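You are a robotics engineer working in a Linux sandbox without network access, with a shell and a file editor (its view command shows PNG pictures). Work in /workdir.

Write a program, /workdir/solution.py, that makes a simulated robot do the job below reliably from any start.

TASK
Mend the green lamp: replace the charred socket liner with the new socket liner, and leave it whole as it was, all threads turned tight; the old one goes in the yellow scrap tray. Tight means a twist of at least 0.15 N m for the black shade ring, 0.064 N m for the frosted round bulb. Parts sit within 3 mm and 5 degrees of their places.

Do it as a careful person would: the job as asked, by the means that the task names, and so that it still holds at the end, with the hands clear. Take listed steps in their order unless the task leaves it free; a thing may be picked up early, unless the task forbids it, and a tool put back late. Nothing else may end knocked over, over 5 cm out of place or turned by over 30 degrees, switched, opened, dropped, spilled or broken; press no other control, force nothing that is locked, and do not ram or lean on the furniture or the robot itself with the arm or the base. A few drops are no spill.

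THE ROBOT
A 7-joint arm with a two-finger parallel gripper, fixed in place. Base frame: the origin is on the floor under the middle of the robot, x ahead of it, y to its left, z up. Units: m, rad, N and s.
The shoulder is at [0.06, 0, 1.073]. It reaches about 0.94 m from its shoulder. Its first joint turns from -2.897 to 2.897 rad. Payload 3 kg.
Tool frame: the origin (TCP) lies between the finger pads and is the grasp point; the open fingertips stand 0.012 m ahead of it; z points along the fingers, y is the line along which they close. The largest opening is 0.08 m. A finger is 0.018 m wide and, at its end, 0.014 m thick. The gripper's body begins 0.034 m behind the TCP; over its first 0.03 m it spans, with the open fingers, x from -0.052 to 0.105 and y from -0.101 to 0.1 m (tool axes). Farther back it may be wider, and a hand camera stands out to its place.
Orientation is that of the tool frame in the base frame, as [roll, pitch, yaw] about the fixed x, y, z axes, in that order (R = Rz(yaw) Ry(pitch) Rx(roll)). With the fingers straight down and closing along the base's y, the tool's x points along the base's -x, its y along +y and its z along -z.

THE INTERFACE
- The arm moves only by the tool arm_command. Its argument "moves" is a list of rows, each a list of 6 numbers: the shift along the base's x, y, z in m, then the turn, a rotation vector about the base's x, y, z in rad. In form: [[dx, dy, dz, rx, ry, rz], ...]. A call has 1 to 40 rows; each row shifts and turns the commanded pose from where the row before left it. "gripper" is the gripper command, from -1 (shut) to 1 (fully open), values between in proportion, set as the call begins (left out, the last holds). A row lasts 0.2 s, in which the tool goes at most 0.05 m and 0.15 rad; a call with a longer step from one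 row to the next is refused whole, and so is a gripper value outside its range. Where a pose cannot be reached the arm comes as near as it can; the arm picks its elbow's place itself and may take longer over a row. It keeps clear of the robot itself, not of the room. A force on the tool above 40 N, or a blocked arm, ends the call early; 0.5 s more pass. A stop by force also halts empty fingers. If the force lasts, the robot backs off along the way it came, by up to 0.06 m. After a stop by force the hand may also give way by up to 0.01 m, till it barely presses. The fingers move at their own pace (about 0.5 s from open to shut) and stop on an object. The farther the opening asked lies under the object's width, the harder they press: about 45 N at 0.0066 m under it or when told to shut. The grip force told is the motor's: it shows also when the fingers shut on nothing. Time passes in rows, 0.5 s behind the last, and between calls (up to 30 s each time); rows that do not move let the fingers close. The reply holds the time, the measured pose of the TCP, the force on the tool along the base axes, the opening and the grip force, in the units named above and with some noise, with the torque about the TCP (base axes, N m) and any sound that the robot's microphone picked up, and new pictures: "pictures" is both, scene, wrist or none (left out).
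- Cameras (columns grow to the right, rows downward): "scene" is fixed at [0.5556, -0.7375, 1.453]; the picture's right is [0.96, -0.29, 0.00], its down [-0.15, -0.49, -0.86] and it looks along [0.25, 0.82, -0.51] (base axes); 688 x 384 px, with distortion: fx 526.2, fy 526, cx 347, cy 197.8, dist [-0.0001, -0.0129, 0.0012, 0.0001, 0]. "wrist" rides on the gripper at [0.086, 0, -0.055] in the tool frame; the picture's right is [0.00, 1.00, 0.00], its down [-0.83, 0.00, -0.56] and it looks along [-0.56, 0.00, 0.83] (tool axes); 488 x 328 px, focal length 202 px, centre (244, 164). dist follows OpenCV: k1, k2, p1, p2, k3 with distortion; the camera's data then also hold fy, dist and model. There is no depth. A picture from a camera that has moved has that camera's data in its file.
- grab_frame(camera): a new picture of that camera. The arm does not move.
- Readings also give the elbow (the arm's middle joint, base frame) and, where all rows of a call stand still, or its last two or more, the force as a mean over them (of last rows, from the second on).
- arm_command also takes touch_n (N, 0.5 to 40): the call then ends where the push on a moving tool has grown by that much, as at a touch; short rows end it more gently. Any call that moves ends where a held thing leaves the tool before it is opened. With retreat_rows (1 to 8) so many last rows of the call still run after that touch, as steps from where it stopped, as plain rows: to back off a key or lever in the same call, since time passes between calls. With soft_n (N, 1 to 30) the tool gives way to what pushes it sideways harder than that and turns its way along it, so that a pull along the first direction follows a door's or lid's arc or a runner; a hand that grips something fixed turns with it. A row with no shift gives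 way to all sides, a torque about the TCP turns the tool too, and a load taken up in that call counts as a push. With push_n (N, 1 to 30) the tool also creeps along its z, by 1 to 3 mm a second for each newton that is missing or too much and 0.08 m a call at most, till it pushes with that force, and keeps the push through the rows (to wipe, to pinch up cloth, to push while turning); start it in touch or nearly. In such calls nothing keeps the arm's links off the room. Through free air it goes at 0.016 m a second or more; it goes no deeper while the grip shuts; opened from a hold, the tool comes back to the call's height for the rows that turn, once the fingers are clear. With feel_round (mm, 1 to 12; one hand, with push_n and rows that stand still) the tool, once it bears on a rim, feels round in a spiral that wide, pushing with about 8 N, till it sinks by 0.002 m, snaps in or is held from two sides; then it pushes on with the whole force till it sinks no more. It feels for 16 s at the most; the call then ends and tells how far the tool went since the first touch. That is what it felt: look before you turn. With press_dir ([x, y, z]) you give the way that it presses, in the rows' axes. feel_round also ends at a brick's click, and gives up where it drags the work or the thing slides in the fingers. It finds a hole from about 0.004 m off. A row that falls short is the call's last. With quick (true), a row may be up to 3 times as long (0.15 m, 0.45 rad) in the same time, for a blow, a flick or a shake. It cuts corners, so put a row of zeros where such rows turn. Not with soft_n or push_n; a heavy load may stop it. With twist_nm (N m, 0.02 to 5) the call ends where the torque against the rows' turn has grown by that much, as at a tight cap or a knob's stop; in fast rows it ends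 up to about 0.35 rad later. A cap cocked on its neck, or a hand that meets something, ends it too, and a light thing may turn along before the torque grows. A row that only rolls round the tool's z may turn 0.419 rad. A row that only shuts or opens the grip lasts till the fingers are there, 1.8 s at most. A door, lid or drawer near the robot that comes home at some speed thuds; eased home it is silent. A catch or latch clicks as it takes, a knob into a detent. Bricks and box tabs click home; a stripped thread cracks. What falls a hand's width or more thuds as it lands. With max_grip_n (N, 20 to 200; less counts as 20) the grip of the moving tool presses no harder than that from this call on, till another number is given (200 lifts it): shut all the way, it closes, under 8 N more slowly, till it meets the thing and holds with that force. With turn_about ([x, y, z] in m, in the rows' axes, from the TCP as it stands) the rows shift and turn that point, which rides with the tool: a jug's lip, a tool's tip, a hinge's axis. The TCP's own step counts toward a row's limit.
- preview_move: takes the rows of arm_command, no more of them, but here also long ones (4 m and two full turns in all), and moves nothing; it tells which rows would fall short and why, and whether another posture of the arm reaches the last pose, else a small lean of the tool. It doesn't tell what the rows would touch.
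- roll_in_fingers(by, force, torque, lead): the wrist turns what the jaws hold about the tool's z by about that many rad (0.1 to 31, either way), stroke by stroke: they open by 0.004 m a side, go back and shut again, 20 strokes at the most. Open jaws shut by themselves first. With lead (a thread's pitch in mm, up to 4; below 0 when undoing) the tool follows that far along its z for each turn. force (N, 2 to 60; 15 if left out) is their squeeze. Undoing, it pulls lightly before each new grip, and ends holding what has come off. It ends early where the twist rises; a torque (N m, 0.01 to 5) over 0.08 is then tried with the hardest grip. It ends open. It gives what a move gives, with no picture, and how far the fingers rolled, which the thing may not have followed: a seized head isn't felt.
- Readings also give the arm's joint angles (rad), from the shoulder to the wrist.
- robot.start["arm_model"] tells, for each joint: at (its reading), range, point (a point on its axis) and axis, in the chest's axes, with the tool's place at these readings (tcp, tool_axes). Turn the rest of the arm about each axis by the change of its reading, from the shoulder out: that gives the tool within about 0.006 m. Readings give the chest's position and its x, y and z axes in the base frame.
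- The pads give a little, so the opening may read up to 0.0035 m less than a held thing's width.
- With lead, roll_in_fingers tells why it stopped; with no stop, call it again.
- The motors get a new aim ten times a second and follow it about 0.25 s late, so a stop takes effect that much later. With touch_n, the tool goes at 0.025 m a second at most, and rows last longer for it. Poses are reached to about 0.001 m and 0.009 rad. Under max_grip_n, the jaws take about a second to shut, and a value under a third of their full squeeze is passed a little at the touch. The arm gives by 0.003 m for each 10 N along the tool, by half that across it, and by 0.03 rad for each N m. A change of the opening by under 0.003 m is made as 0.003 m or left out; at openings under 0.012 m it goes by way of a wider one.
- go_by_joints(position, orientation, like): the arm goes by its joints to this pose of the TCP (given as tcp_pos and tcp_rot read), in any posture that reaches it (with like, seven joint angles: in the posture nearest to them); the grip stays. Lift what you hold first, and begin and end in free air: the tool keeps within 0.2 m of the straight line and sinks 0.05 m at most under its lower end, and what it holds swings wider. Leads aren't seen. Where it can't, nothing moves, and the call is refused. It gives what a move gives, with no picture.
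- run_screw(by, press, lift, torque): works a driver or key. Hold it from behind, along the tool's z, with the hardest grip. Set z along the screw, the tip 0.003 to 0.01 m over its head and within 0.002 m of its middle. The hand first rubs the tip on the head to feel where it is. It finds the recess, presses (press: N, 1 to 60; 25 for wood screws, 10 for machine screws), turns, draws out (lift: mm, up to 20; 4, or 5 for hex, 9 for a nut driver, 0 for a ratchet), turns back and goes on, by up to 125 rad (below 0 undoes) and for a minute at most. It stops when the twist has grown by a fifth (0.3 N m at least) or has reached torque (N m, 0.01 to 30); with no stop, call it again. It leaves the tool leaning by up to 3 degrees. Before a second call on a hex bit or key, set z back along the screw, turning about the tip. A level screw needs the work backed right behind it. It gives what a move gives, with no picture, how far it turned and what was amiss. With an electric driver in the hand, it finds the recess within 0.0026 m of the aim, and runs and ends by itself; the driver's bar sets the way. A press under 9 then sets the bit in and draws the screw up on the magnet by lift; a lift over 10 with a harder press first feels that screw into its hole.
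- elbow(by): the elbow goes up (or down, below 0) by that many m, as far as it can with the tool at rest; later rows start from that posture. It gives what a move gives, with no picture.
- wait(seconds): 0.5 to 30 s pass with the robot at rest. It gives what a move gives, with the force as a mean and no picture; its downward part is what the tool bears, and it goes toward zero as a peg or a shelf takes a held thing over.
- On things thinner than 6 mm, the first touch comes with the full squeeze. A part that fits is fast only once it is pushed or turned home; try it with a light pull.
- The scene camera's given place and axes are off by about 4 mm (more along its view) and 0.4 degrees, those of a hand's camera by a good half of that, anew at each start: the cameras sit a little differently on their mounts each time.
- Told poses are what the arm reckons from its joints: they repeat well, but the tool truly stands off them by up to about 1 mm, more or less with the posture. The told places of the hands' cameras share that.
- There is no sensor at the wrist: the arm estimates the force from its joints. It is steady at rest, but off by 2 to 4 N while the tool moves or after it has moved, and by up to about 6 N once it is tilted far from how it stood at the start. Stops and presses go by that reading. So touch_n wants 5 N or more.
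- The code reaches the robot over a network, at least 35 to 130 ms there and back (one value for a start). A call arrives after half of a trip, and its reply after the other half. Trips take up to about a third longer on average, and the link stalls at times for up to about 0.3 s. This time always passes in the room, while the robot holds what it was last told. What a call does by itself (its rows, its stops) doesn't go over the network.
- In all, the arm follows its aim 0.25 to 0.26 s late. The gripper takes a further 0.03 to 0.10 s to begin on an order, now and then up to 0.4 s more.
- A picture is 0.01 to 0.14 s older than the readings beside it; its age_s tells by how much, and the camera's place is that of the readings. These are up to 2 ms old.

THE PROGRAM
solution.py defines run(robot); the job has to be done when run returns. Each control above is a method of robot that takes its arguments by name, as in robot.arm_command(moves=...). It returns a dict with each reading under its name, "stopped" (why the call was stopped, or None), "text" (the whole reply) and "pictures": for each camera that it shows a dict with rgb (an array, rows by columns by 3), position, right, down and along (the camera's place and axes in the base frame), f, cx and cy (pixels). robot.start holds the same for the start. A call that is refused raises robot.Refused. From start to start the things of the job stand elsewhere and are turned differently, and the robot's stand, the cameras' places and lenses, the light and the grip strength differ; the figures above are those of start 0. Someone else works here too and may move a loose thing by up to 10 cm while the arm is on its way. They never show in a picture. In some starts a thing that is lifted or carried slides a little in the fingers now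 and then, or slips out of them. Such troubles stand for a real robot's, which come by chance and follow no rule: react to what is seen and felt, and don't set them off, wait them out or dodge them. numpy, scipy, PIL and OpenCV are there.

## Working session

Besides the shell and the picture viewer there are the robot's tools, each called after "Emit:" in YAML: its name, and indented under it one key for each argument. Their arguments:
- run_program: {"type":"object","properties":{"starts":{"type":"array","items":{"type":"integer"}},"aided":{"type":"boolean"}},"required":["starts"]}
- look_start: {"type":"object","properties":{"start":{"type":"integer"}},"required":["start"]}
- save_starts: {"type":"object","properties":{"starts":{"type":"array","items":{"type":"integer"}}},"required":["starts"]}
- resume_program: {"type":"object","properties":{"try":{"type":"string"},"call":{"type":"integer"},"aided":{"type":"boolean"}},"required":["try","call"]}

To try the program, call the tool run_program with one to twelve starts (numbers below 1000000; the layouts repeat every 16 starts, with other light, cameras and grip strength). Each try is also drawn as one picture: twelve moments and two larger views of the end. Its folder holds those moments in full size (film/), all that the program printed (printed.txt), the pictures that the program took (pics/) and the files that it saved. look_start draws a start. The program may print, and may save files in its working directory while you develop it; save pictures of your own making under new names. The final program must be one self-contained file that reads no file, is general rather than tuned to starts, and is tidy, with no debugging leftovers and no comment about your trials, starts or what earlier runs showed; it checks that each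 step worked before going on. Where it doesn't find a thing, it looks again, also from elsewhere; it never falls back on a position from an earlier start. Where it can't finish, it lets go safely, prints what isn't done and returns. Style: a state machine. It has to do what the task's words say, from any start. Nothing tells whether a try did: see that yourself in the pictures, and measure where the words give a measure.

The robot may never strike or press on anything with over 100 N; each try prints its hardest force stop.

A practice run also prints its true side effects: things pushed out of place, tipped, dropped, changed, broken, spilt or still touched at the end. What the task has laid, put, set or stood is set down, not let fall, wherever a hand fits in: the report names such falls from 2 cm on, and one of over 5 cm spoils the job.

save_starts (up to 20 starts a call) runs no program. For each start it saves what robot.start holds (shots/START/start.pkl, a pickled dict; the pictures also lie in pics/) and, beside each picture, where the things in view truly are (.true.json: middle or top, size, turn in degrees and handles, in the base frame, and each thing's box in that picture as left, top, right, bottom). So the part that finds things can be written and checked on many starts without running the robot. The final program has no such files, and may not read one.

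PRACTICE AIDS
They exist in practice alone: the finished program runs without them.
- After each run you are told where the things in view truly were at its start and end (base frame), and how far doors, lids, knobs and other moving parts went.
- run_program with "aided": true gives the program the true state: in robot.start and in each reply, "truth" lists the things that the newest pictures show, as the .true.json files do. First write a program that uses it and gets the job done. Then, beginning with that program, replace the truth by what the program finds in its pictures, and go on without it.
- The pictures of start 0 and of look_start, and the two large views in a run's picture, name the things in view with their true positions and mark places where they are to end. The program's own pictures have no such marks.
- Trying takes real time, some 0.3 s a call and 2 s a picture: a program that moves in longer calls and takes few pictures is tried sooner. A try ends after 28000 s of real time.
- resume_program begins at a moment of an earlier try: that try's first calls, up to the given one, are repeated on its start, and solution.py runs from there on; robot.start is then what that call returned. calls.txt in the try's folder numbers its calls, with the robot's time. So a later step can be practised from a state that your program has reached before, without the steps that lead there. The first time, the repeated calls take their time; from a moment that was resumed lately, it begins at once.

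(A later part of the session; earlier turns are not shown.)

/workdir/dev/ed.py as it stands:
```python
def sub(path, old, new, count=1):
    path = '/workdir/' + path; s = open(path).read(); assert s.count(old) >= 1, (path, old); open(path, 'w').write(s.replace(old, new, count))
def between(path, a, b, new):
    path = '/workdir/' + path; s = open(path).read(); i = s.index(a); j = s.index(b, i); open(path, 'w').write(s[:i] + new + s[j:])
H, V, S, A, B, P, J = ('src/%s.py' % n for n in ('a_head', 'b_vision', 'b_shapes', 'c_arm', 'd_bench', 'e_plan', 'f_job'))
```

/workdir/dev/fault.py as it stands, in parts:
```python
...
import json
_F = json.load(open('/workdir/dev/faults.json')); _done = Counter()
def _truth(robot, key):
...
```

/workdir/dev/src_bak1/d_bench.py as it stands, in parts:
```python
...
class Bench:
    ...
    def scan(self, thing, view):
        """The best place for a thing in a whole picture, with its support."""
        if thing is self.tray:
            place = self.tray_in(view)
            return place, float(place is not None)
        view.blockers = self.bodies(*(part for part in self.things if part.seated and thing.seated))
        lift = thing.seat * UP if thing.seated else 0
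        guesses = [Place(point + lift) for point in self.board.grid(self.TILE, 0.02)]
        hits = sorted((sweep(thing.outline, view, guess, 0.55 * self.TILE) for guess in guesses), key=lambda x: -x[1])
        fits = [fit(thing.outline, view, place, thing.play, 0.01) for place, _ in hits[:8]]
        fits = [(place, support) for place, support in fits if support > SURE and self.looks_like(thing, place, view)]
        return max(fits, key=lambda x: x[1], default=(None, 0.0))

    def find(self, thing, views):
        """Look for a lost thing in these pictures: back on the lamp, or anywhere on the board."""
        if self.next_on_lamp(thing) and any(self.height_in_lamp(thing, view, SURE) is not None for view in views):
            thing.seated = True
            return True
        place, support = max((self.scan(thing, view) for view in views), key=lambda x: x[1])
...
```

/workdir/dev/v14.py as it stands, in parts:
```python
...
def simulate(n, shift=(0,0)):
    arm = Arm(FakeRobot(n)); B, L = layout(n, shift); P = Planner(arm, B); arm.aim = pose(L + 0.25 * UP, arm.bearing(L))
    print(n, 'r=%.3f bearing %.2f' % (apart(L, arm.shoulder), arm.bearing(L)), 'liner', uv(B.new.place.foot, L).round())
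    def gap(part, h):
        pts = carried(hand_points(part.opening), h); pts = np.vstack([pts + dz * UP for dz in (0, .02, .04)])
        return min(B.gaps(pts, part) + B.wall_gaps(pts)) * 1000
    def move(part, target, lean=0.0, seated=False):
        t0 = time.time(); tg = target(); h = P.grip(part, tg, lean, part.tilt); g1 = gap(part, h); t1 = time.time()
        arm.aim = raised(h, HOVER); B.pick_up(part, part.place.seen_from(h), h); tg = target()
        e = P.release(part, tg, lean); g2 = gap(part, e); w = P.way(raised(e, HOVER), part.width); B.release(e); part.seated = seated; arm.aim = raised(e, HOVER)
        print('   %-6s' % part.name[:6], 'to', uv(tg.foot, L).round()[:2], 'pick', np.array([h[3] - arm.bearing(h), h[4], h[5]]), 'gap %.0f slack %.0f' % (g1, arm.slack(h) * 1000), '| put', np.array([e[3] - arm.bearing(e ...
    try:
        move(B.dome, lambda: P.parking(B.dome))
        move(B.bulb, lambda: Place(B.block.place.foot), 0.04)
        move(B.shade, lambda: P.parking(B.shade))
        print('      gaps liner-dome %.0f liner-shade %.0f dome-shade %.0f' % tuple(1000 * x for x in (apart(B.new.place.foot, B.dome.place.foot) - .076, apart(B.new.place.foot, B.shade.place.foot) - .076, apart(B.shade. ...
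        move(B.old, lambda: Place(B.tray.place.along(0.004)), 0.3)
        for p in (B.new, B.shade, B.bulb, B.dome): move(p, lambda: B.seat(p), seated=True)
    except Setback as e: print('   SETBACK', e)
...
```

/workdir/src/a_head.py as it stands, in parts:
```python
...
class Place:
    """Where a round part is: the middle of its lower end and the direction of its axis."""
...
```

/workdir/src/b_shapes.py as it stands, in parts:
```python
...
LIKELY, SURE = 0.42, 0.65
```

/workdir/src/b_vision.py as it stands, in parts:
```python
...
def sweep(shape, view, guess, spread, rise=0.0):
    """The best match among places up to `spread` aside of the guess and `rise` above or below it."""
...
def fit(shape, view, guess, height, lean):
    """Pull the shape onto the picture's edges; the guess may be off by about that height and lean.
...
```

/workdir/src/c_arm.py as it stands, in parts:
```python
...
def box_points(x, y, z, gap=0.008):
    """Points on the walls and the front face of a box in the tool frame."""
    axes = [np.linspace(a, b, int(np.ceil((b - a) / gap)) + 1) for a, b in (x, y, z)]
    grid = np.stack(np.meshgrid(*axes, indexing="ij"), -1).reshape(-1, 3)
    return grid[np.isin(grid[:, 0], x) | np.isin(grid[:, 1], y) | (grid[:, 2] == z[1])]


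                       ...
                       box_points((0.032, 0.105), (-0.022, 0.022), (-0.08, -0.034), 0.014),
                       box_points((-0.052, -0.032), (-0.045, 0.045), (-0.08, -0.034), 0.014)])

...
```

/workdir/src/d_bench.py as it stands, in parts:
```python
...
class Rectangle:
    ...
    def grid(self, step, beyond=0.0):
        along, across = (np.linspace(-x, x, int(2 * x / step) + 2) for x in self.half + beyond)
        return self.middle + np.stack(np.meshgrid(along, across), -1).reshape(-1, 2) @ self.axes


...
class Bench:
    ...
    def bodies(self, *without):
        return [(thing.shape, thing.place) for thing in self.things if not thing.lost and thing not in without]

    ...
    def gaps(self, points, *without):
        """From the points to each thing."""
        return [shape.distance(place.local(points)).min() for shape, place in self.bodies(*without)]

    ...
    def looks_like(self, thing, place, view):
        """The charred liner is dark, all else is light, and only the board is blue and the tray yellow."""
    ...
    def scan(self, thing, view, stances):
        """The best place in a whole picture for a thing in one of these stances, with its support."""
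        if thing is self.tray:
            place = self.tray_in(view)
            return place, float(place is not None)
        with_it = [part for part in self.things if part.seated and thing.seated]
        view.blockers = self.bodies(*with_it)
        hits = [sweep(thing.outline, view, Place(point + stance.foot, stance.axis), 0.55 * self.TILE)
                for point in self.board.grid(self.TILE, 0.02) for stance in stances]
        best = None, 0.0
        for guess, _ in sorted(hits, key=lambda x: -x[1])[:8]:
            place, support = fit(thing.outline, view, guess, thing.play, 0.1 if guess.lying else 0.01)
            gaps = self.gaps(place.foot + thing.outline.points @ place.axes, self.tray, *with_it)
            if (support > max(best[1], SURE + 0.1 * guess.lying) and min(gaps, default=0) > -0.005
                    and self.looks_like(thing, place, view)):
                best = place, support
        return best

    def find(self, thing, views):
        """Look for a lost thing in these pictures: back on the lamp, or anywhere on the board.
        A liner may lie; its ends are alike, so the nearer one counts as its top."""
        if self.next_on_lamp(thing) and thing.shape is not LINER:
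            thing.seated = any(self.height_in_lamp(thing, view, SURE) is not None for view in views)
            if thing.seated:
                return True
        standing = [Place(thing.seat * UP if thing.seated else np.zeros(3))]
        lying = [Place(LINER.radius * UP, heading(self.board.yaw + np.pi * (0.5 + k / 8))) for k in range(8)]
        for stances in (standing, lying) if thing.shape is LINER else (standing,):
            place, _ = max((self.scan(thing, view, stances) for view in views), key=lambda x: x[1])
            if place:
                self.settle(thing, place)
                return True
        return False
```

```bash
cd /workdir; cat > /tmp/e.py <<'EOF'
import sys; sys.path.insert(0,'/workdir/dev')
from ed import *
between(B, '        with_it = [', '    def find(', '''        view.blockers = self.bodies(*(part for part in self.things if part.seated and thing.seated))
        hits = [sweep(thing.outline, view, Place(point + stance.foot, stance.axis), 0.55 * self.TILE)
                for point in self.board.grid(self.TILE, 0.02) for stance in stances]
        best = None, 0.0
        for guess, _ in sorted(hits, key=lambda x: -x[1])[:8]:
            place, support = fit(thing.outline, view, guess, thing.play, 0.1 if guess.lying else 0.01)
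            if guess.lying:
                support -= 0.1 + (min(self.gaps(place.foot + thing.shape.points @ place.axes, self.tray)) < -0.004)
            if support > max(best[1], SURE) and self.looks_like(thing, place, view):
                best = place, support
        return best

''')
sub(A, '''                       box_points((-0.052, -0.032), (-0.045, 0.045), (-0.08, -0.034), 0.014)])''', '''                       box_points((-0.052, -0.032), (-0.045, 0.045), (-0.08, -0.034), 0.014),
                       box_points((-0.06, 0.06), (-0.06, 0.06), (-0.28, -0.13), 0.03)])''')
EOF
python /tmp/e.py; sed -i 's/0.004)), 0.3)/0.004)), 0.5)/' dev/v14.py; OMP_NUM_THREADS=1 python dev/v14.py 1000 1001 1002 1003 1004 1005 1006 1007 > /tmp/o1 & cd /workdir; OMP_NUM_THREADS=1 python dev/v14.py 1008 1009 1010 1011 1012 1013 1014 1015 > /tmp/o2; wait; cat /tmp/o1 /tmp/o2 | cut -c1-175
```

```text
1000 r=0.635 bearing 0.55 liner [-132.  -93.  -11.]
   dome   to [-177.   25.] pick [-0.03 -0.    0.  ] gap 22 slack 166 | put [-0.31  0.    0.  ] gap 30 slack 160 spin 0.00 top 259 t 0.2 0.1
   bulb   to [115. -25.] pick [1.54 0.   0.  ] gap 24 slack 170 | put [1.73 0.   0.  ] gap 4 slack 153 spin -0.00 top 180 t 0.1 0.0
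   shade  to [-68. 134.] pick [0.23 0.   0.  ] gap 16 slack 169 | put [0.11 0.   0.  ] gap 24 slack 43 spin 0.00 top 139 t 0.2 0.1
      gaps liner-dome 51 liner-shade 160 dome-shade 30
   charre to [218. -10.] pick [-0.42 -0.    0.  ] gap 7 slack 168 | put [-0.11  0.    0.  ] gap 5 slack 89 spin 0.00 top 131 t 0.8 0.0
   new li to [0. 0.] pick [ 0.16 -0.    0.  ] gap 5 slack 268 | put [0.37 0.   0.  ] gap 9 slack 168 spin 0.00 top 131 t 0.8 0.0
   shade  to [0. 0.] pick [0.24 0.   0.  ] gap 23 slack 43 | put [0.37 0.   0.  ] gap 16 slack 169 spin 0.00 top 139 t 0.1 0.0
   bulb   to [0. 0.] pick [ 1.73 -0.    0.  ] gap 4 slack 153 | put [1.54 0.   0.  ] gap 24 slack 170 spin 0.00 top 180 t 0.1 0.1
   dome   to [0. 0.] pick [ 1.26 -0.    0.  ] gap 28 slack 160 | put [1.54 0.   0.  ] gap 22 slack 166 spin 0.00 top 259 t 0.2 0.1
1001 r=0.724 bearing 0.65 liner [-218.  -28.    0.]
   dome   to [-137.   65.] pick [ 0. -0.  0.] gap 22 slack 78 | put [-0.18  0.    0.  ] gap 24 slack 21 spin 0.00 top 259 t 0.2 0.2
   bulb   to [115. -25.] pick [1.44 0.   0.  ] gap 24 slack 81 | put [1.61 0.   0.  ] gap 4 slack 78 spin 0.00 top 180 t 0.1 0.1
   shade  to [-296.   65.] pick [0.79 0.1  0.  ] gap 16 slack 94 | put [0.41 0.1  0.  ] gap 18 slack 10 spin 0.00 top 149 t 0.3 0.1
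      gaps liner-dome 47 liner-shade 45 dome-shade 34
   charre to [218. -10.] pick [ 1.05 -0.    0.  ] gap 7 slack 80 | put [1.34 0.   0.  ] gap 5 slack 25 spin -0.00 top 131 t 1.3 0.1
   new li to [0. 0.] pick [-0.43 -0.    0.  ] gap 14 slack 98 | put [-0.13  0.    0.  ] gap 9 slack 80 spin 0.00 top 131 t 1.1 0.1
   shade  to [0. 0.] pick [-0.51  0.1   0.  ] gap 17 slack 9 | put [-0.13  0.1   0.  ] gap 16 slack 100 spin -0.00 top 149 t 0.2 0.1
   bulb   to [0. 0.] pick [ 1.61 -0.    0.  ] gap 4 slack 78 | put [1.44 0.   0.  ] gap 24 slack 81 spin 0.00 top 180 t 0.1 0.0
   dome   to [0. 0.] pick [ 1.26 -0.    0.  ] gap 23 slack 21 | put [1.44 0.   0.  ] gap 22 slack 78 spin 0.00 top 259 t 0.1 0.0
1002 r=0.675 bearing 0.64 liner [-188.   45.    0.]
   dome   to [-88. 124.] pick [ 0.01 -0.    0.  ] gap 22 slack 127 | put [-0.12  0.    0.  ] gap 30 slack 12 spin 0.00 top 259 t 0.1 0.2
   bulb   to [115. -25.] pick [1.45 0.   0.  ] gap 24 slack 130 | put [1.63 0.   0.  ] gap 4 slack 124 spin 0.00 top 180 t 0.1 0.1
   shade  to [-276.  -44.] pick [0.54 0.   0.  ] gap 16 slack 129 | put [0.11 0.   0.  ] gap 24 slack 149 spin 0.00 top 139 t 0.2 0.1
      gaps liner-dome 52 liner-shade 49 dome-shade 128
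   charre to [218. -10.] pick [-0.51 -0.    0.  ] gap 7 slack 129 | put [-0.21  0.    0.  ] gap 5 slack 69 spin 0.00 top 131 t 1.2 0.1
   new li to [0. 0.] pick [-0.65 -0.    0.  ] gap 15 slack 79 | put [-0.38  0.    0.  ] gap 9 slack 129 spin 0.00 top 131 t 1.1 0.1
   shade  to [0. 0.] pick [-0.8  0.   0. ] gap 24 slack 149 | put [-0.38  0.    0.  ] gap 16 slack 129 spin 0.00 top 139 t 0.1 0.1
   bulb   to [0. 0.] pick [ 1.63 -0.    0.  ] gap 4 slack 124 | put [1.45 0.   0.  ] gap 24 slack 130 spin 0.00 top 180 t 0.1 0.1
   dome   to [0. 0.] pick [ 1.32 -0.    0.  ] gap 23 slack 12 | put [1.45 0.   0.  ] gap 22 slack 127 spin 0.00 top 259 t 0.2 0.1
1003 r=0.781 bearing 0.60 liner [-186.  -16.    0.]
   dome   to [-117.   95.] pick [-0.6  0.5  0. ] gap 20 slack 96 | put [-0.75  0.5   0.  ] gap 15 slack 2 spin 0.00 top 259 t 0.7 0.2
   bulb   to [115. -25.] pick [1.5 0.  0. ] gap 24 slack 23 | put [1.65 0.   0.  ] gap 4 slack 14 spin 0.00 top 180 t 0.1 0.1
   shade  to [-296.   25.] pick [0.45 0.1  0.  ] gap 16 slack 40 | put [0.08 0.1  0.  ] gap 23 slack 12 spin 0.00 top 139 t 0.3 0.1
      gaps liner-dome 54 liner-shade 41 dome-shade 67
   charre to [218. -10.] pick [-0.6  0.2  0. ] gap 7 slack 53 | put [-0.34  0.26  0.02] gap 4 slack 3 spin 0.00 top 131 t 1.7 0.1
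   new li to [0. 0.] pick [-1.23 -0.    0.  ] gap 15 slack 46 | put [-0.99  0.    0.  ] gap 9 slack 22 spin 0.00 top 131 t 1.0 0.1
   shade  to [0. 0.] pick [-1.36  0.11  0.04] gap 21 slack 4 | put [-0.99  0.11  0.04] gap 15 slack 40 spin 0.00 top 139 t 0.2 0.1
   bulb   to [0. 0.] pick [ 1.65 -0.    0.  ] gap 4 slack 14 | put [1.5 0.  0. ] gap 24 slack 23 spin 0.00 top 180 t 0.1 0.0
   dome   to [0. 0.] pick [ 0.17  0.34 -0.01] gap 15 slack 2 | put [ 0.32  0.34 -0.  ] gap 20 slack 83 spin 0.00 top 259 t 0.6 0.1
1004 r=0.792 bearing 0.53 liner [-221.  -38.    0.]
   dome   to [-137.   55.] pick [-0.01  0.2   0.  ] gap 21 slack 50 | put [-0.19  0.2   0.  ] gap 19 slack 17 spin 0.00 top 259 t 0.3 0.2
   bulb   to [115. -25.] pick [1.56 0.   0.  ] gap 24 slack 12 | put [ 1.71 -0.   -0.02] gap 4 slack 1 spin 0.00 top 180 t 0.1 0.1
   shade  to [-296.   35.] pick [0.38 0.1  0.  ] gap 16 slack 30 | put [0.01 0.1  0.  ] gap 18 slack 9 spin 0.00 top 139 t 0.2 0.1
      gaps liner-dome 49 liner-shade 29 dome-shade 36
   charre to [218. -10.] pick [-0.53  0.4   0.  ] gap 7 slack 70 | put [-0.28  0.42  0.01] gap 4 slack 1 spin 0.00 top 131 t 1.7 0.1
   new li to [0. 0.] pick [0.1 0.2 0. ] gap 14 slack 103 | put [0.38 0.2  0.  ] gap 8 slack 46 spin 0.00 top 131 t 1.1 0.0
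   shade  to [0. 0.] pick [0.01 0.1  0.  ] gap 18 slack 9 | put [0.38 0.1  0.  ] gap 16 slack 30 spin 0.00 top 139 t 0.2 0.1
   bulb   to [0. 0.] pick [ 1.71 -0.01 -0.04] gap 4 slack 4 | put [ 1.56  0.   -0.04] gap 23 slack 20 spin 0.00 top 180 t 0.1 0.1
   dome   to [0. 0.] pick [0.07 0.2  0.  ] gap 17 slack 17 | put [0.25 0.2  0.  ] gap 21 slack 49 spin 0.00 top 259 t 0.6 0.1
1005 r=0.675 bearing 0.64 liner [-179.  -36.    0.]
   dome   to [-88. 124.] pick [ 0.01 -0.    0.  ] gap 22 slack 127 | put [-0.12  0.    0.  ] gap 30 slack 12 spin 0.00 top 259 t 0.3 0.2
   bulb   to [115. -25.] pick [1.45 0.   0.  ] gap 24 slack 130 | put [1.63 0.   0.  ] gap 4 slack 124 spin -0.00 top 180 t 0.1 0.1
   shade  to [-236.   75.] pick [0.41 0.   0.  ] gap 16 slack 129 | put [0.08 0.   0.  ] gap 16 slack 44 spin 0.00 top 139 t 0.3 0.1
      gaps liner-dome 109 liner-shade 49 dome-shade 33
   charre to [218. -10.] pick [-0.51 -0.    0.  ] gap 7 slack 128 | put [-0.21  0.    0.  ] gap 5 slack 69 spin 0.00 top 131 t 1.2 0.1
   new li to [0. 0.] pick [-0.65 -0.    0.  ] gap 15 slack 160 | put [-0.38  0.    0.  ] gap 9 slack 128 spin 0.00 top 131 t 1.2 0.0
   shade  to [0. 0.] pick [-0.71  0.    0.  ] gap 24 slack 44 | put [-0.38  0.    0.  ] gap 16 slack 129 spin 0.00 top 139 t 0.1 0.0
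   bulb   to [0. 0.] pick [ 1.63 -0.    0.  ] gap 4 slack 124 | put [1.45 0.   0.  ] gap 24 slack 130 spin 0.00 top 180 t 0.1 0.0
   dome   to [0. 0.] pick [ 1.32 -0.    0.  ] gap 23 slack 12 | put [1.45 0.   0.  ] gap 22 slack 127 spin 0.00 top 259 t 0.1 0.0
1006 r=0.774 bearing 0.66 liner [-101.   21.    0.]
   dome   to [-206.   75.] pick [-0.   0.3  0. ] gap 21 slack 87 | put [-0.26  0.3   0.  ] gap 30 slack 7 spin 0.00 top 259 t 0.5 0.2
   bulb   to [115. -25.] pick [1.44 0.   0.  ] gap 24 slack 30 | put [1.59 0.   0.  ] gap 4 slack 29 spin 0.00 top 180 t 0.1 0.0
   shade  to [-296.  -44.] pick [0.39 0.   0.  ] gap 16 slack 29 | put [-0.01  0.    0.  ] gap 20 slack 48 spin 0.00 top 139 t 0.2 0.1
      gaps liner-dome 43 liner-shade 129 dome-shade 24
   charre to [218. -10.] pick [-0.53  0.1   0.  ] gap 7 slack 46 | put [-0.26  0.14  0.01] gap 5 slack 4 spin 0.00 top 131 t 1.3 0.1
   new li to [0. 0.] pick [ 0.78 -0.    0.  ] gap 15 slack 10 | put [0.91 0.   0.  ] gap 9 slack 29 spin 0.00 top 131 t 0.7 0.0
   shade  to [0. 0.] pick [-0.01  0.    0.  ] gap 20 slack 48 | put [0.39 0.   0.  ] gap 16 slack 29 spin 0.00 top 139 t 0.2 0.1
   bulb   to [0. 0.] pick [ 1.59 -0.    0.  ] gap 4 slack 29 | put [1.44 0.   0.  ] gap 24 slack 30 spin 0.00 top 180 t 0.1 0.1
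   dome   to [0. 0.] pick [0.66 0.4  0.  ] gap 30 slack 9 | put [0.91 0.4  0.  ] gap 20 slack 74 spin -0.00 top 259 t 0.6 0.1
1007 r=0.769 bearing 0.72 liner [-170.  -14.    0.]
   dome   to [-117.   95.] pick [0.19 0.4  0.  ] gap 20 slack 108 | put [0.05 0.4  0.  ] gap 12 slack 9 spin 0.00 top 259 t 0.7 0.2
   bulb   to [115. -25.] pick [1.37 0.   0.  ] gap 24 slack 36 | put [1.52 0.   0.  ] gap 4 slack 42 spin 0.00 top 180 t 0.1 0.1
   shade  to [-296.  -24.] pick [1.37 0.   0.  ] gap 16 slack 35 | put [0.99 0.   0.  ] gap 24 slack 16 spin 0.00 top 139 t 0.3 0.1
      gaps liner-dome 45 liner-shade 50 dome-shade 90
   charre to [218. -10.] pick [-0.59 -0.    0.  ] gap 7 slack 35 | put [-0.32  0.04  0.01] gap 5 slack 5 spin 0.00 top 131 t 1.4 0.1
   new li to [0. 0.] pick [-0.82 -0.    0.  ] gap 15 slack 35 | put [-0.59  0.    0.  ] gap 9 slack 35 spin 0.00 top 131 t 0.9 0.1
   shade  to [0. 0.] pick [-0.98  0.    0.  ] gap 24 slack 16 | put [-0.59  0.    0.  ] gap 16 slack 35 spin 0.00 top 139 t 0.1 0.1
   bulb   to [0. 0.] pick [1.52 0.   0.  ] gap 4 slack 42 | put [1.37 0.   0.  ] gap 24 slack 36 spin 0.00 top 180 t 0.1 0.0
   dome   to [0. 0.] pick [0.05 0.4  0.  ] gap 12 slack 9 | put [0.19 0.4  0.  ] gap 20 slack 108 spin 0.00 top 259 t 0.6 0.1
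1008 r=0.648 bearing 0.48 liner [-156.   37.    0.]
   dome   to [-68. 134.] pick [ 0.05 -0.    0.  ] gap 22 slack 153 | put [-0.09  0.    0.  ] gap 30 slack 41 spin 0.00 top 259 t 0.2 0.1
   bulb   to [115. -25.] pick [ 1.62 -0.    0.  ] gap 24 slack 156 | put [1.79 0.   0.  ] gap 4 slack 132 spin 0.00 top 180 t 0.1 0.0
   shade  to [-246.  -44.] pick [0.44 0.   0.  ] gap 16 slack 156 | put [0.05 0.   0.  ] gap 24 slack 222 spin 0.00 top 139 t 0.2 0.1
      gaps liner-dome 55 liner-shade 45 dome-shade 128
   charre to [218. -10.] pick [-0.35 -0.    0.  ] gap 7 slack 155 | put [-0.05  0.    0.  ] gap 5 slack 63 spin 0.00 top 131 t 0.9 0.1
   new li to [0. 0.] pick [-0.59 -0.    0.  ] gap 15 slack 141 | put [-0.35  0.    0.  ] gap 9 slack 155 spin 0.00 top 131 t 0.8 0.0
   shade  to [0. 0.] pick [-0.74  0.    0.  ] gap 24 slack 222 | put [-0.35  0.    0.  ] gap 16 slack 156 spin 0.00 top 139 t 0.1 0.0
   bulb   to [0. 0.] pick [ 1.79 -0.    0.  ] gap 4 slack 132 | put [1.62 0.   0.  ] gap 24 slack 156 spin 0.00 top 180 t 0.1 0.0
   dome   to [0. 0.] pick [ 1.61 -0.    0.  ] gap 15 slack 41 | put [ 1.75 -0.    0.  ] gap 22 slack 153 spin 0.00 top 259 t 0.2 0.1
1009 r=0.635 bearing 0.55 liner [-141.   74.    0.]
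   dome   to [-256.  115.] pick [-0.03 -0.    0.  ] gap 22 slack 167 | put [-0.41  0.    0.  ] gap 30 slack 64 spin 0.00 top 259 t 0.2 0.2
   bulb   to [115. -25.] pick [1.54 0.   0.  ] gap 24 slack 170 | put [1.73 0.   0.  ] gap 4 slack 153 spin 0.00 top 180 t 0.1 0.0
   shade  to [-167.  -44.] pick [0.37 0.   0.  ] gap 16 slack 169 | put [0.1 0.  0. ] gap 24 slack 223 spin 0.00 top 139 t 0.3 0.1
      gaps liner-dome 46 liner-shade 44 dome-shade 58
   charre to [218. -10.] pick [-0.42 -0.    0.  ] gap 7 slack 168 | put [-0.11  0.    0.  ] gap 5 slack 89 spin 0.00 top 131 t 0.7 0.0
   new li to [0. 0.] pick [-1.17 -0.    0.  ] gap 13 slack 106 | put [-0.94  0.    0.  ] gap 9 slack 168 spin 0.00 top 131 t 0.7 0.0
   shade  to [0. 0.] pick [-1.21  0.    0.  ] gap 24 slack 223 | put [-0.94  0.    0.  ] gap 16 slack 169 spin 0.00 top 139 t 0.1 0.0
   bulb   to [0. 0.] pick [ 1.73 -0.    0.  ] gap 4 slack 153 | put [1.54 0.   0.  ] gap 24 slack 170 spin 0.00 top 180 t 0.1 0.0
   dome   to [0. 0.] pick [ 1.16 -0.    0.  ] gap 30 slack 64 | put [1.54 0.   0.  ] gap 22 slack 167 spin 0.00 top 259 t 0.2 0.1
1010 r=0.684 bearing 0.57 liner [-122.   23.    0.]
   dome   to [-68. 134.] pick [-0.04  0.1   0.  ] gap 22 slack 139 | put [-0.16  0.1   0.  ] gap 23 slack 18 spin 0.00 top 259 t 0.2 0.2
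   bulb   to [115. -25.] pick [1.53 0.   0.  ] gap 24 slack 121 | put [1.7 0.  0. ] gap 4 slack 107 spin 0.00 top 180 t 0.1 0.0
   shade  to [-226.  -44.] pick [0.35 0.   0.  ] gap 16 slack 120 | put [0. 0. 0.] gap 24 slack 169 spin 0.00 top 139 t 0.2 0.1
      gaps liner-dome 48 liner-shade 48 dome-shade 114
   charre to [218. -10.] pick [-0.44 -0.    0.  ] gap 7 slack 120 | put [-0.15  0.    0.  ] gap 5 slack 46 spin 0.00 top 131 t 1.1 0.0
   new li to [0. 0.] pick [-0.75 -0.    0.  ] gap 16 slack 107 | put [-0.57  0.    0.  ] gap 9 slack 120 spin 0.00 top 131 t 0.9 0.0
   shade  to [0. 0.] pick [-0.91  0.    0.  ] gap 24 slack 169 | put [-0.57  0.    0.  ] gap 16 slack 120 spin 0.00 top 139 t 0.1 0.0
   bulb   to [0. 0.] pick [ 1.7 -0.   0. ] gap 4 slack 107 | put [1.53 0.   0.  ] gap 24 slack 121 spin 0.00 top 180 t 0.1 0.0
   dome   to [0. 0.] pick [ 1.41  0.   -0.02] gap 14 slack 2 | put [ 1.53  0.   -0.  ] gap 21 slack 116 spin 0.00 top 259 t 0.4 0.1
1011 r=0.575 bearing 0.61 liner [-85.  52.   0.]
   dome   to [-177.  134.] pick [ 0.04 -0.    0.  ] gap 22 slack 225 | put [-0.24  0.    0.  ] gap 30 slack 98 spin 0.00 top 259 t 0.2 0.2
   bulb   to [115. -25.] pick [1.48 0.   0.  ] gap 24 slack 229 | put [1.68 0.   0.  ] gap 4 slack 218 spin 0.00 top 180 t 0.1 0.0
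   shade  to [-157.  -44.] pick [0.3 0.  0. ] gap 16 slack 228 | put [0.02 0.   0.  ] gap 24 slack 270 spin 0.00 top 139 t 0.2 0.1
      gaps liner-dome 47 liner-shade 44 dome-shade 55
   charre to [218. -10.] pick [-0.48 -0.    0.  ] gap 7 slack 227 | put [-0.14  0.    0.  ] gap 5 slack 157 spin 0.00 top 131 t 0.8 0.1
   new li to [0. 0.] pick [-1.55 -0.    0.  ] gap 14 slack 177 | put [-1.4  0.   0. ] gap 9 slack 227 spin 0.00 top 131 t 0.8 0.0
   shade  to [0. 0.] pick [-1.55  0.    0.  ] gap 24 slack 270 | put [-1.27  0.    0.  ] gap 16 slack 228 spin 0.00 top 139 t 0.1 0.0
   bulb   to [0. 0.] pick [ 1.68 -0.    0.  ] gap 4 slack 218 | put [1.48 0.   0.  ] gap 24 slack 229 spin 0.00 top 180 t 0.1 0.0
   dome   to [0. 0.] pick [ 1.33 -0.    0.  ] gap 15 slack 98 | put [ 1.61 -0.    0.  ] gap 22 slack 225 spin 0.00 top 259 t 0.2 0.1
1012 r=0.769 bearing 0.72 liner [-163.  -25.    0.]
   dome   to [-117.   95.] pick [0.19 0.4  0.  ] gap 20 slack 107 | put [0.05 0.4  0.  ] gap 12 slack 8 spin 0.00 top 259 t 0.6 0.1
   bulb   to [115. -25.] pick [1.37 0.   0.  ] gap 24 slack 35 | put [1.53 0.   0.  ] gap 4 slack 41 spin 0.00 top 180 t 0.1 0.0
   shade  to [-286.  -24.] pick [0.46 0.   0.  ] gap 16 slack 34 | put [0.08 0.   0.  ] gap 24 slack 18 spin 0.00 top 139 t 0.2 0.1
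      gaps liner-dome 52 liner-shade 47 dome-shade 82
   charre to [218. -10.] pick [-0.59 -0.    0.  ] gap 7 slack 34 | put [-0.32  0.04  0.01] gap 5 slack 4 spin 0.00 top 131 t 1.2 0.1
   new li to [0. 0.] pick [-0.81 -0.    0.  ] gap 16 slack 47 | put [-0.59  0.    0.  ] gap 9 slack 34 spin 0.00 top 131 t 0.8 0.0
   shade  to [0. 0.] pick [-0.96  0.    0.  ] gap 24 slack 18 | put [-0.59  0.    0.  ] gap 16 slack 34 spin 0.00 top 139 t 0.1 0.1
   bulb   to [0. 0.] pick [1.53 0.   0.  ] gap 4 slack 41 | put [1.37 0.   0.  ] gap 24 slack 35 spin 0.00 top 180 t 0.1 0.1
   dome   to [0. 0.] pick [0.05 0.4  0.  ] gap 12 slack 8 | put [0.19 0.4  0.  ] gap 20 slack 107 spin 0.00 top 259 t 0.6 0.1
1013 r=0.774 bearing 0.66 liner [-200.  -29.    0.]
   dome   to [-127.   75.] pick [-0.   0.3  0. ] gap 21 slack 87 | put [-0.17  0.3   0.  ] gap 15 slack 15 spin 0.00 top 259 t 0.4 0.2
   bulb   to [115. -25.] pick [1.44 0.   0.  ] gap 24 slack 30 | put [1.59 0.   0.  ] gap 4 slack 29 spin 0.00 top 180 t 0.1 0.0
   shade  to [-296.   16.] pick [0.39 0.1  0.  ] gap 16 slack 48 | put [0.01 0.1  0.  ] gap 23 slack 10 spin 0.00 top 139 t 0.2 0.1
      gaps liner-dome 51 liner-shade 29 dome-shade 54
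   charre to [218. -10.] pick [-0.53  0.1   0.  ] gap 7 slack 46 | put [-0.26  0.14  0.01] gap 5 slack 4 spin 0.00 top 131 t 1.3 0.1
   new li to [0. 0.] pick [-1.45 -0.    0.  ] gap 10 slack 52 | put [-1.18  0.    0.  ] gap 9 slack 29 spin 0.00 top 131 t 0.8 0.0
   shade  to [0. 0.] pick [-1.43  0.11  0.04] gap 21 slack 1 | put [-1.05  0.11  0.04] gap 15 slack 47 spin -0.00 top 139 t 0.2 0.1
   bulb   to [0. 0.] pick [ 1.59 -0.    0.  ] gap 4 slack 29 | put [1.44 0.   0.  ] gap 24 slack 30 spin 0.00 top 180 t 0.1 0.0
   dome   to [0. 0.] pick [0.1 0.3 0. ] gap 16 slack 15 | put [ 0.26  0.3  -0.  ] gap 21 slack 85 spin -0.00 top 259 t 0.6 0.1
1014 r=0.635 bearing 0.55 liner [-129.    8.    0.]
   dome   to [-216.   95.] pick [-0.03 -0.    0.  ] gap 22 slack 167 | put [-0.36  0.    0.  ] gap 30 slack 89 spin 0.00 top 259 t 0.2 0.2
   bulb   to [115. -25.] pick [1.54 0.   0.  ] gap 24 slack 170 | put [1.73 0.   0.  ] gap 4 slack 153 spin 0.00 top 180 t 0.1 0.0
   shade  to [-68. 134.] pick [1.02 0.   0.  ] gap 16 slack 169 | put [0.89 0.   0.  ] gap 16 slack 43 spin -0.00 top 139 t 0.2 0.1
      gaps liner-dome 47 liner-shade 64 dome-shade 30
   charre to [218. -10.] pick [ 1.15 -0.    0.  ] gap 7 slack 168 | put [1.46 0.   0.  ] gap 5 slack 89 spin 0.00 top 131 t 0.9 0.0
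   new li to [0. 0.] pick [ 0.55 -0.    0.  ] gap 15 slack 170 | put [0.76 0.   0.  ] gap 9 slack 168 spin 0.00 top 131 t 1.0 0.0
   shade  to [0. 0.] pick [0.63 0.1  0.  ] gap 14 slack 58 | put [0.76 0.1  0.  ] gap 16 slack 183 spin 0.00 top 139 t 0.1 0.0
   bulb   to [0. 0.] pick [ 1.73 -0.    0.  ] gap 4 slack 153 | put [1.54 0.   0.  ] gap 24 slack 170 spin 0.00 top 180 t 0.1 0.0
   dome   to [0. 0.] pick [ 1.21 -0.    0.  ] gap 30 slack 89 | put [1.54 0.   0.  ] gap 22 slack 167 spin 0.00 top 259 t 0.1 0.1
1015 r=0.570 bearing 0.70 liner [-87. -28.   0.]
   dome   to [-187.   45.] pick [-0.05 -0.    0.  ] gap 22 slack 231 | put [-0.35  0.    0.  ] gap 30 slack 175 spin 0.00 top 259 t 0.2 0.1
   bulb   to [115. -25.] pick [1.39 0.   0.  ] gap 24 slack 234 | put [1.6 0.  0. ] gap 4 slack 234 spin 0.00 top 180 t 0.1 0.0
   shade  to [-68. 134.] pick [0.08 0.   0.  ] gap 16 slack 234 | put [-0.03  0.    0.  ] gap 19 slack 96 spin 0.00 top 139 t 0.2 0.1
      gaps liner-dome 47 liner-shade 87 dome-shade 24
   charre to [218. -10.] pick [-0.57 -0.    0.  ] gap 7 slack 233 | put [-0.21  0.    0.  ] gap 5 slack 179 spin 0.00 top 131 t 1.0 0.1
   new li to [0. 0.] pick [-1.51 -0.    0.  ] gap 12 slack 253 | put [-1.36  0.    0.  ] gap 9 slack 233 spin 0.00 top 131 t 1.0 0.0
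   shade  to [0. 0.] pick [-1.47  0.    0.  ] gap 15 slack 96 | put [-1.36  0.    0.  ] gap 16 slack 234 spin 0.00 top 139 t 0.2 0.1
   bulb   to [0. 0.] pick [ 1.6 -0.   0. ] gap 4 slack 234 | put [1.39 0.   0.  ] gap 24 slack 234 spin 0.00 top 180 t 0.1 0.0
   dome   to [0. 0.] pick [ 1.09 -0.    0.  ] gap 30 slack 175 | put [1.39 0.   0.  ] gap 22 slack 231 spin 0.00 top 259 t 0.1 0.1
```

```bash
cd /workdir && ls && ls dev src && wc -l src/* && cat dev/build.sh && cat src/a_head.py
```

```text
dev
pics
runs
shots
solution.py
src
start0
dev:
ba.py
build.sh
dbg.py
drops.py
e1.py
e10.py
e11.py
e12.py
e13.py
e14.py
e15.py
e16.py
e17.py
e18.py
e19.py
e2.py
e20.py
e21.py
e22.py
e23.py
e24.py
e25.py
e26.py
e27.py
e28.py
e29.py
e3.py
e30.py
e4.py
e5.py
e6.py
e7.py
e8.py
e9.py
ed.py
fault.py
faults.json
hook.py
lib.py
m_scene0.png
m_scene1.png
m_wrist0.png
m_wrist1.png
mk.sh
mk2.sh
mont.py
mounts.pkl
pk.py
src_bak1
t1.py
t2.py
t3.py
tile.py
v.png
v1.py
v10.py
v10b.py
v11.py
v12.py
v13.py
v14.py
v15.py
v16.py
v17.py
v18.py
v19.py
v2.png
v2.py
v3.py
v4.py
v5.py
v6.py
v7.py
v8.py
v9.py
vis.py
vlib.py

src:
a_head.py
b_shapes.py
b_vision.py
c_arm.py
d_bench.py
e_plan.py
f_job.py
   99 src/a_head.py
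   22 src/b_shapes.py
  202 src/b_vision.py
  157 src/c_arm.py
  266 src/d_bench.py
  118 src/e_plan.py
  392 src/f_job.py
 1256 total
#!/bin/sh
# build.sh [extra files...]
cd /workdir && cat src/a_head.py src/b_vision.py src/b_shapes.py src/c_arm.py src/d_bench.py src/e_plan.py src/f_job.py "$@" > solution.py && python -c "import ast;ast.parse(open('solution.py').read())" && wc -l solution.py
"""Mend the green lamp: take it apart, swap the charred socket liner for the new one, build it up again.

The dome is parked on the board and the bulb in its wooden block. The brass shell, the shade and the ring
come off and go back as one piece, called "shade" here. All parts are round, so they are found by fitting
their outlines to the wrist camera's pictures. Lengths are in m, those of the outlines in mm.
"""
from collections import Counter
from contextlib import suppress
from enum import Enum
from functools import lru_cache
from itertools import product

import cv2
import numpy as np
from scipy.spatial.transform import Rotation

UP = np.array([0.0, 0.0, 1.0])
FLAT = np.array([1.0, 1.0, 0.0])
FINGERS_DOWN = np.diag([-1.0, 1.0, -1.0])


class Setback(Exception):
    """A step did not work out; the state machine looks again and repeats it."""


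# ---------------------------------------------------------------- geometry

def unit(v):
    v = np.asarray(v, float)
    return v / np.maximum(np.linalg.norm(v, axis=-1, keepdims=True), 1e-12)


def heading(angle):
    return np.array([np.cos(angle), np.sin(angle), 0.0])


def wrap(angle):
    return (angle + np.pi) % (2 * np.pi) - np.pi


def apart(a, b):
    """Distance on the level."""
    return np.linalg.norm(np.asarray(a)[..., :2] - np.asarray(b)[..., :2], axis=-1)


def square_grid(middle, spread, step):
    ticks = step * np.arange(-int(spread / step), int(spread / step) + 1)
    return middle + np.stack(np.meshgrid(ticks, ticks, [0.0]), -1)[:, :, 0]


def pose(point, yaw, tilt=0.0, roll=0.0):
    """Hand pose. The wrist camera looks along yaw; tilt swings the fingertips that way, roll to its left."""
    return np.array([point[0], point[1], point[2], yaw, tilt, roll], float)


def frame(hand):
    return Rotation.from_euler("ZYX", [hand[3], -hand[4], hand[5]]).as_matrix() @ FINGERS_DOWN


def carried(points, hand):
    return hand[:3] + points @ frame(hand).T


def raised(hand, dz):
    moved = np.array(hand, float)
    moved[2] += dz
    return moved


def at_height(hand, z):
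    return raised(hand, z - hand[2])


class Place:
    """Where a round part is: the middle of its lower end and the direction of its axis."""

    def __init__(self, foot, axis=UP):
        self.foot = np.array(foot, float)
        self.axis = unit(axis)
        side = unit(np.cross(self.axis, [1.0, 0, 0] if abs(self.axis[0]) < 0.9 else [0, 1.0, 0]))
        self.axes = np.array([side, np.cross(self.axis, side), self.axis])
        self.lean = np.arccos(np.clip(self.axis[2], -1, 1))
        self.lying = self.lean > 1.0

    def along(self, distance):
        return self.foot + distance * self.axis

    def righted(self):
        """As it comes to rest on the level: upright, unless it lies."""
        return self if self.lying else Place(self.foot)

    def local(self, points):
        return (points - self.foot) @ self.axes.T

    def seen_from(self, hand):
        return Place((self.foot - hand[:3]) @ frame(hand), self.axis @ frame(hand))

    def carried_by(self, hand):
        return Place(carried(self.foot, hand), frame(hand) @ self.axis)
```

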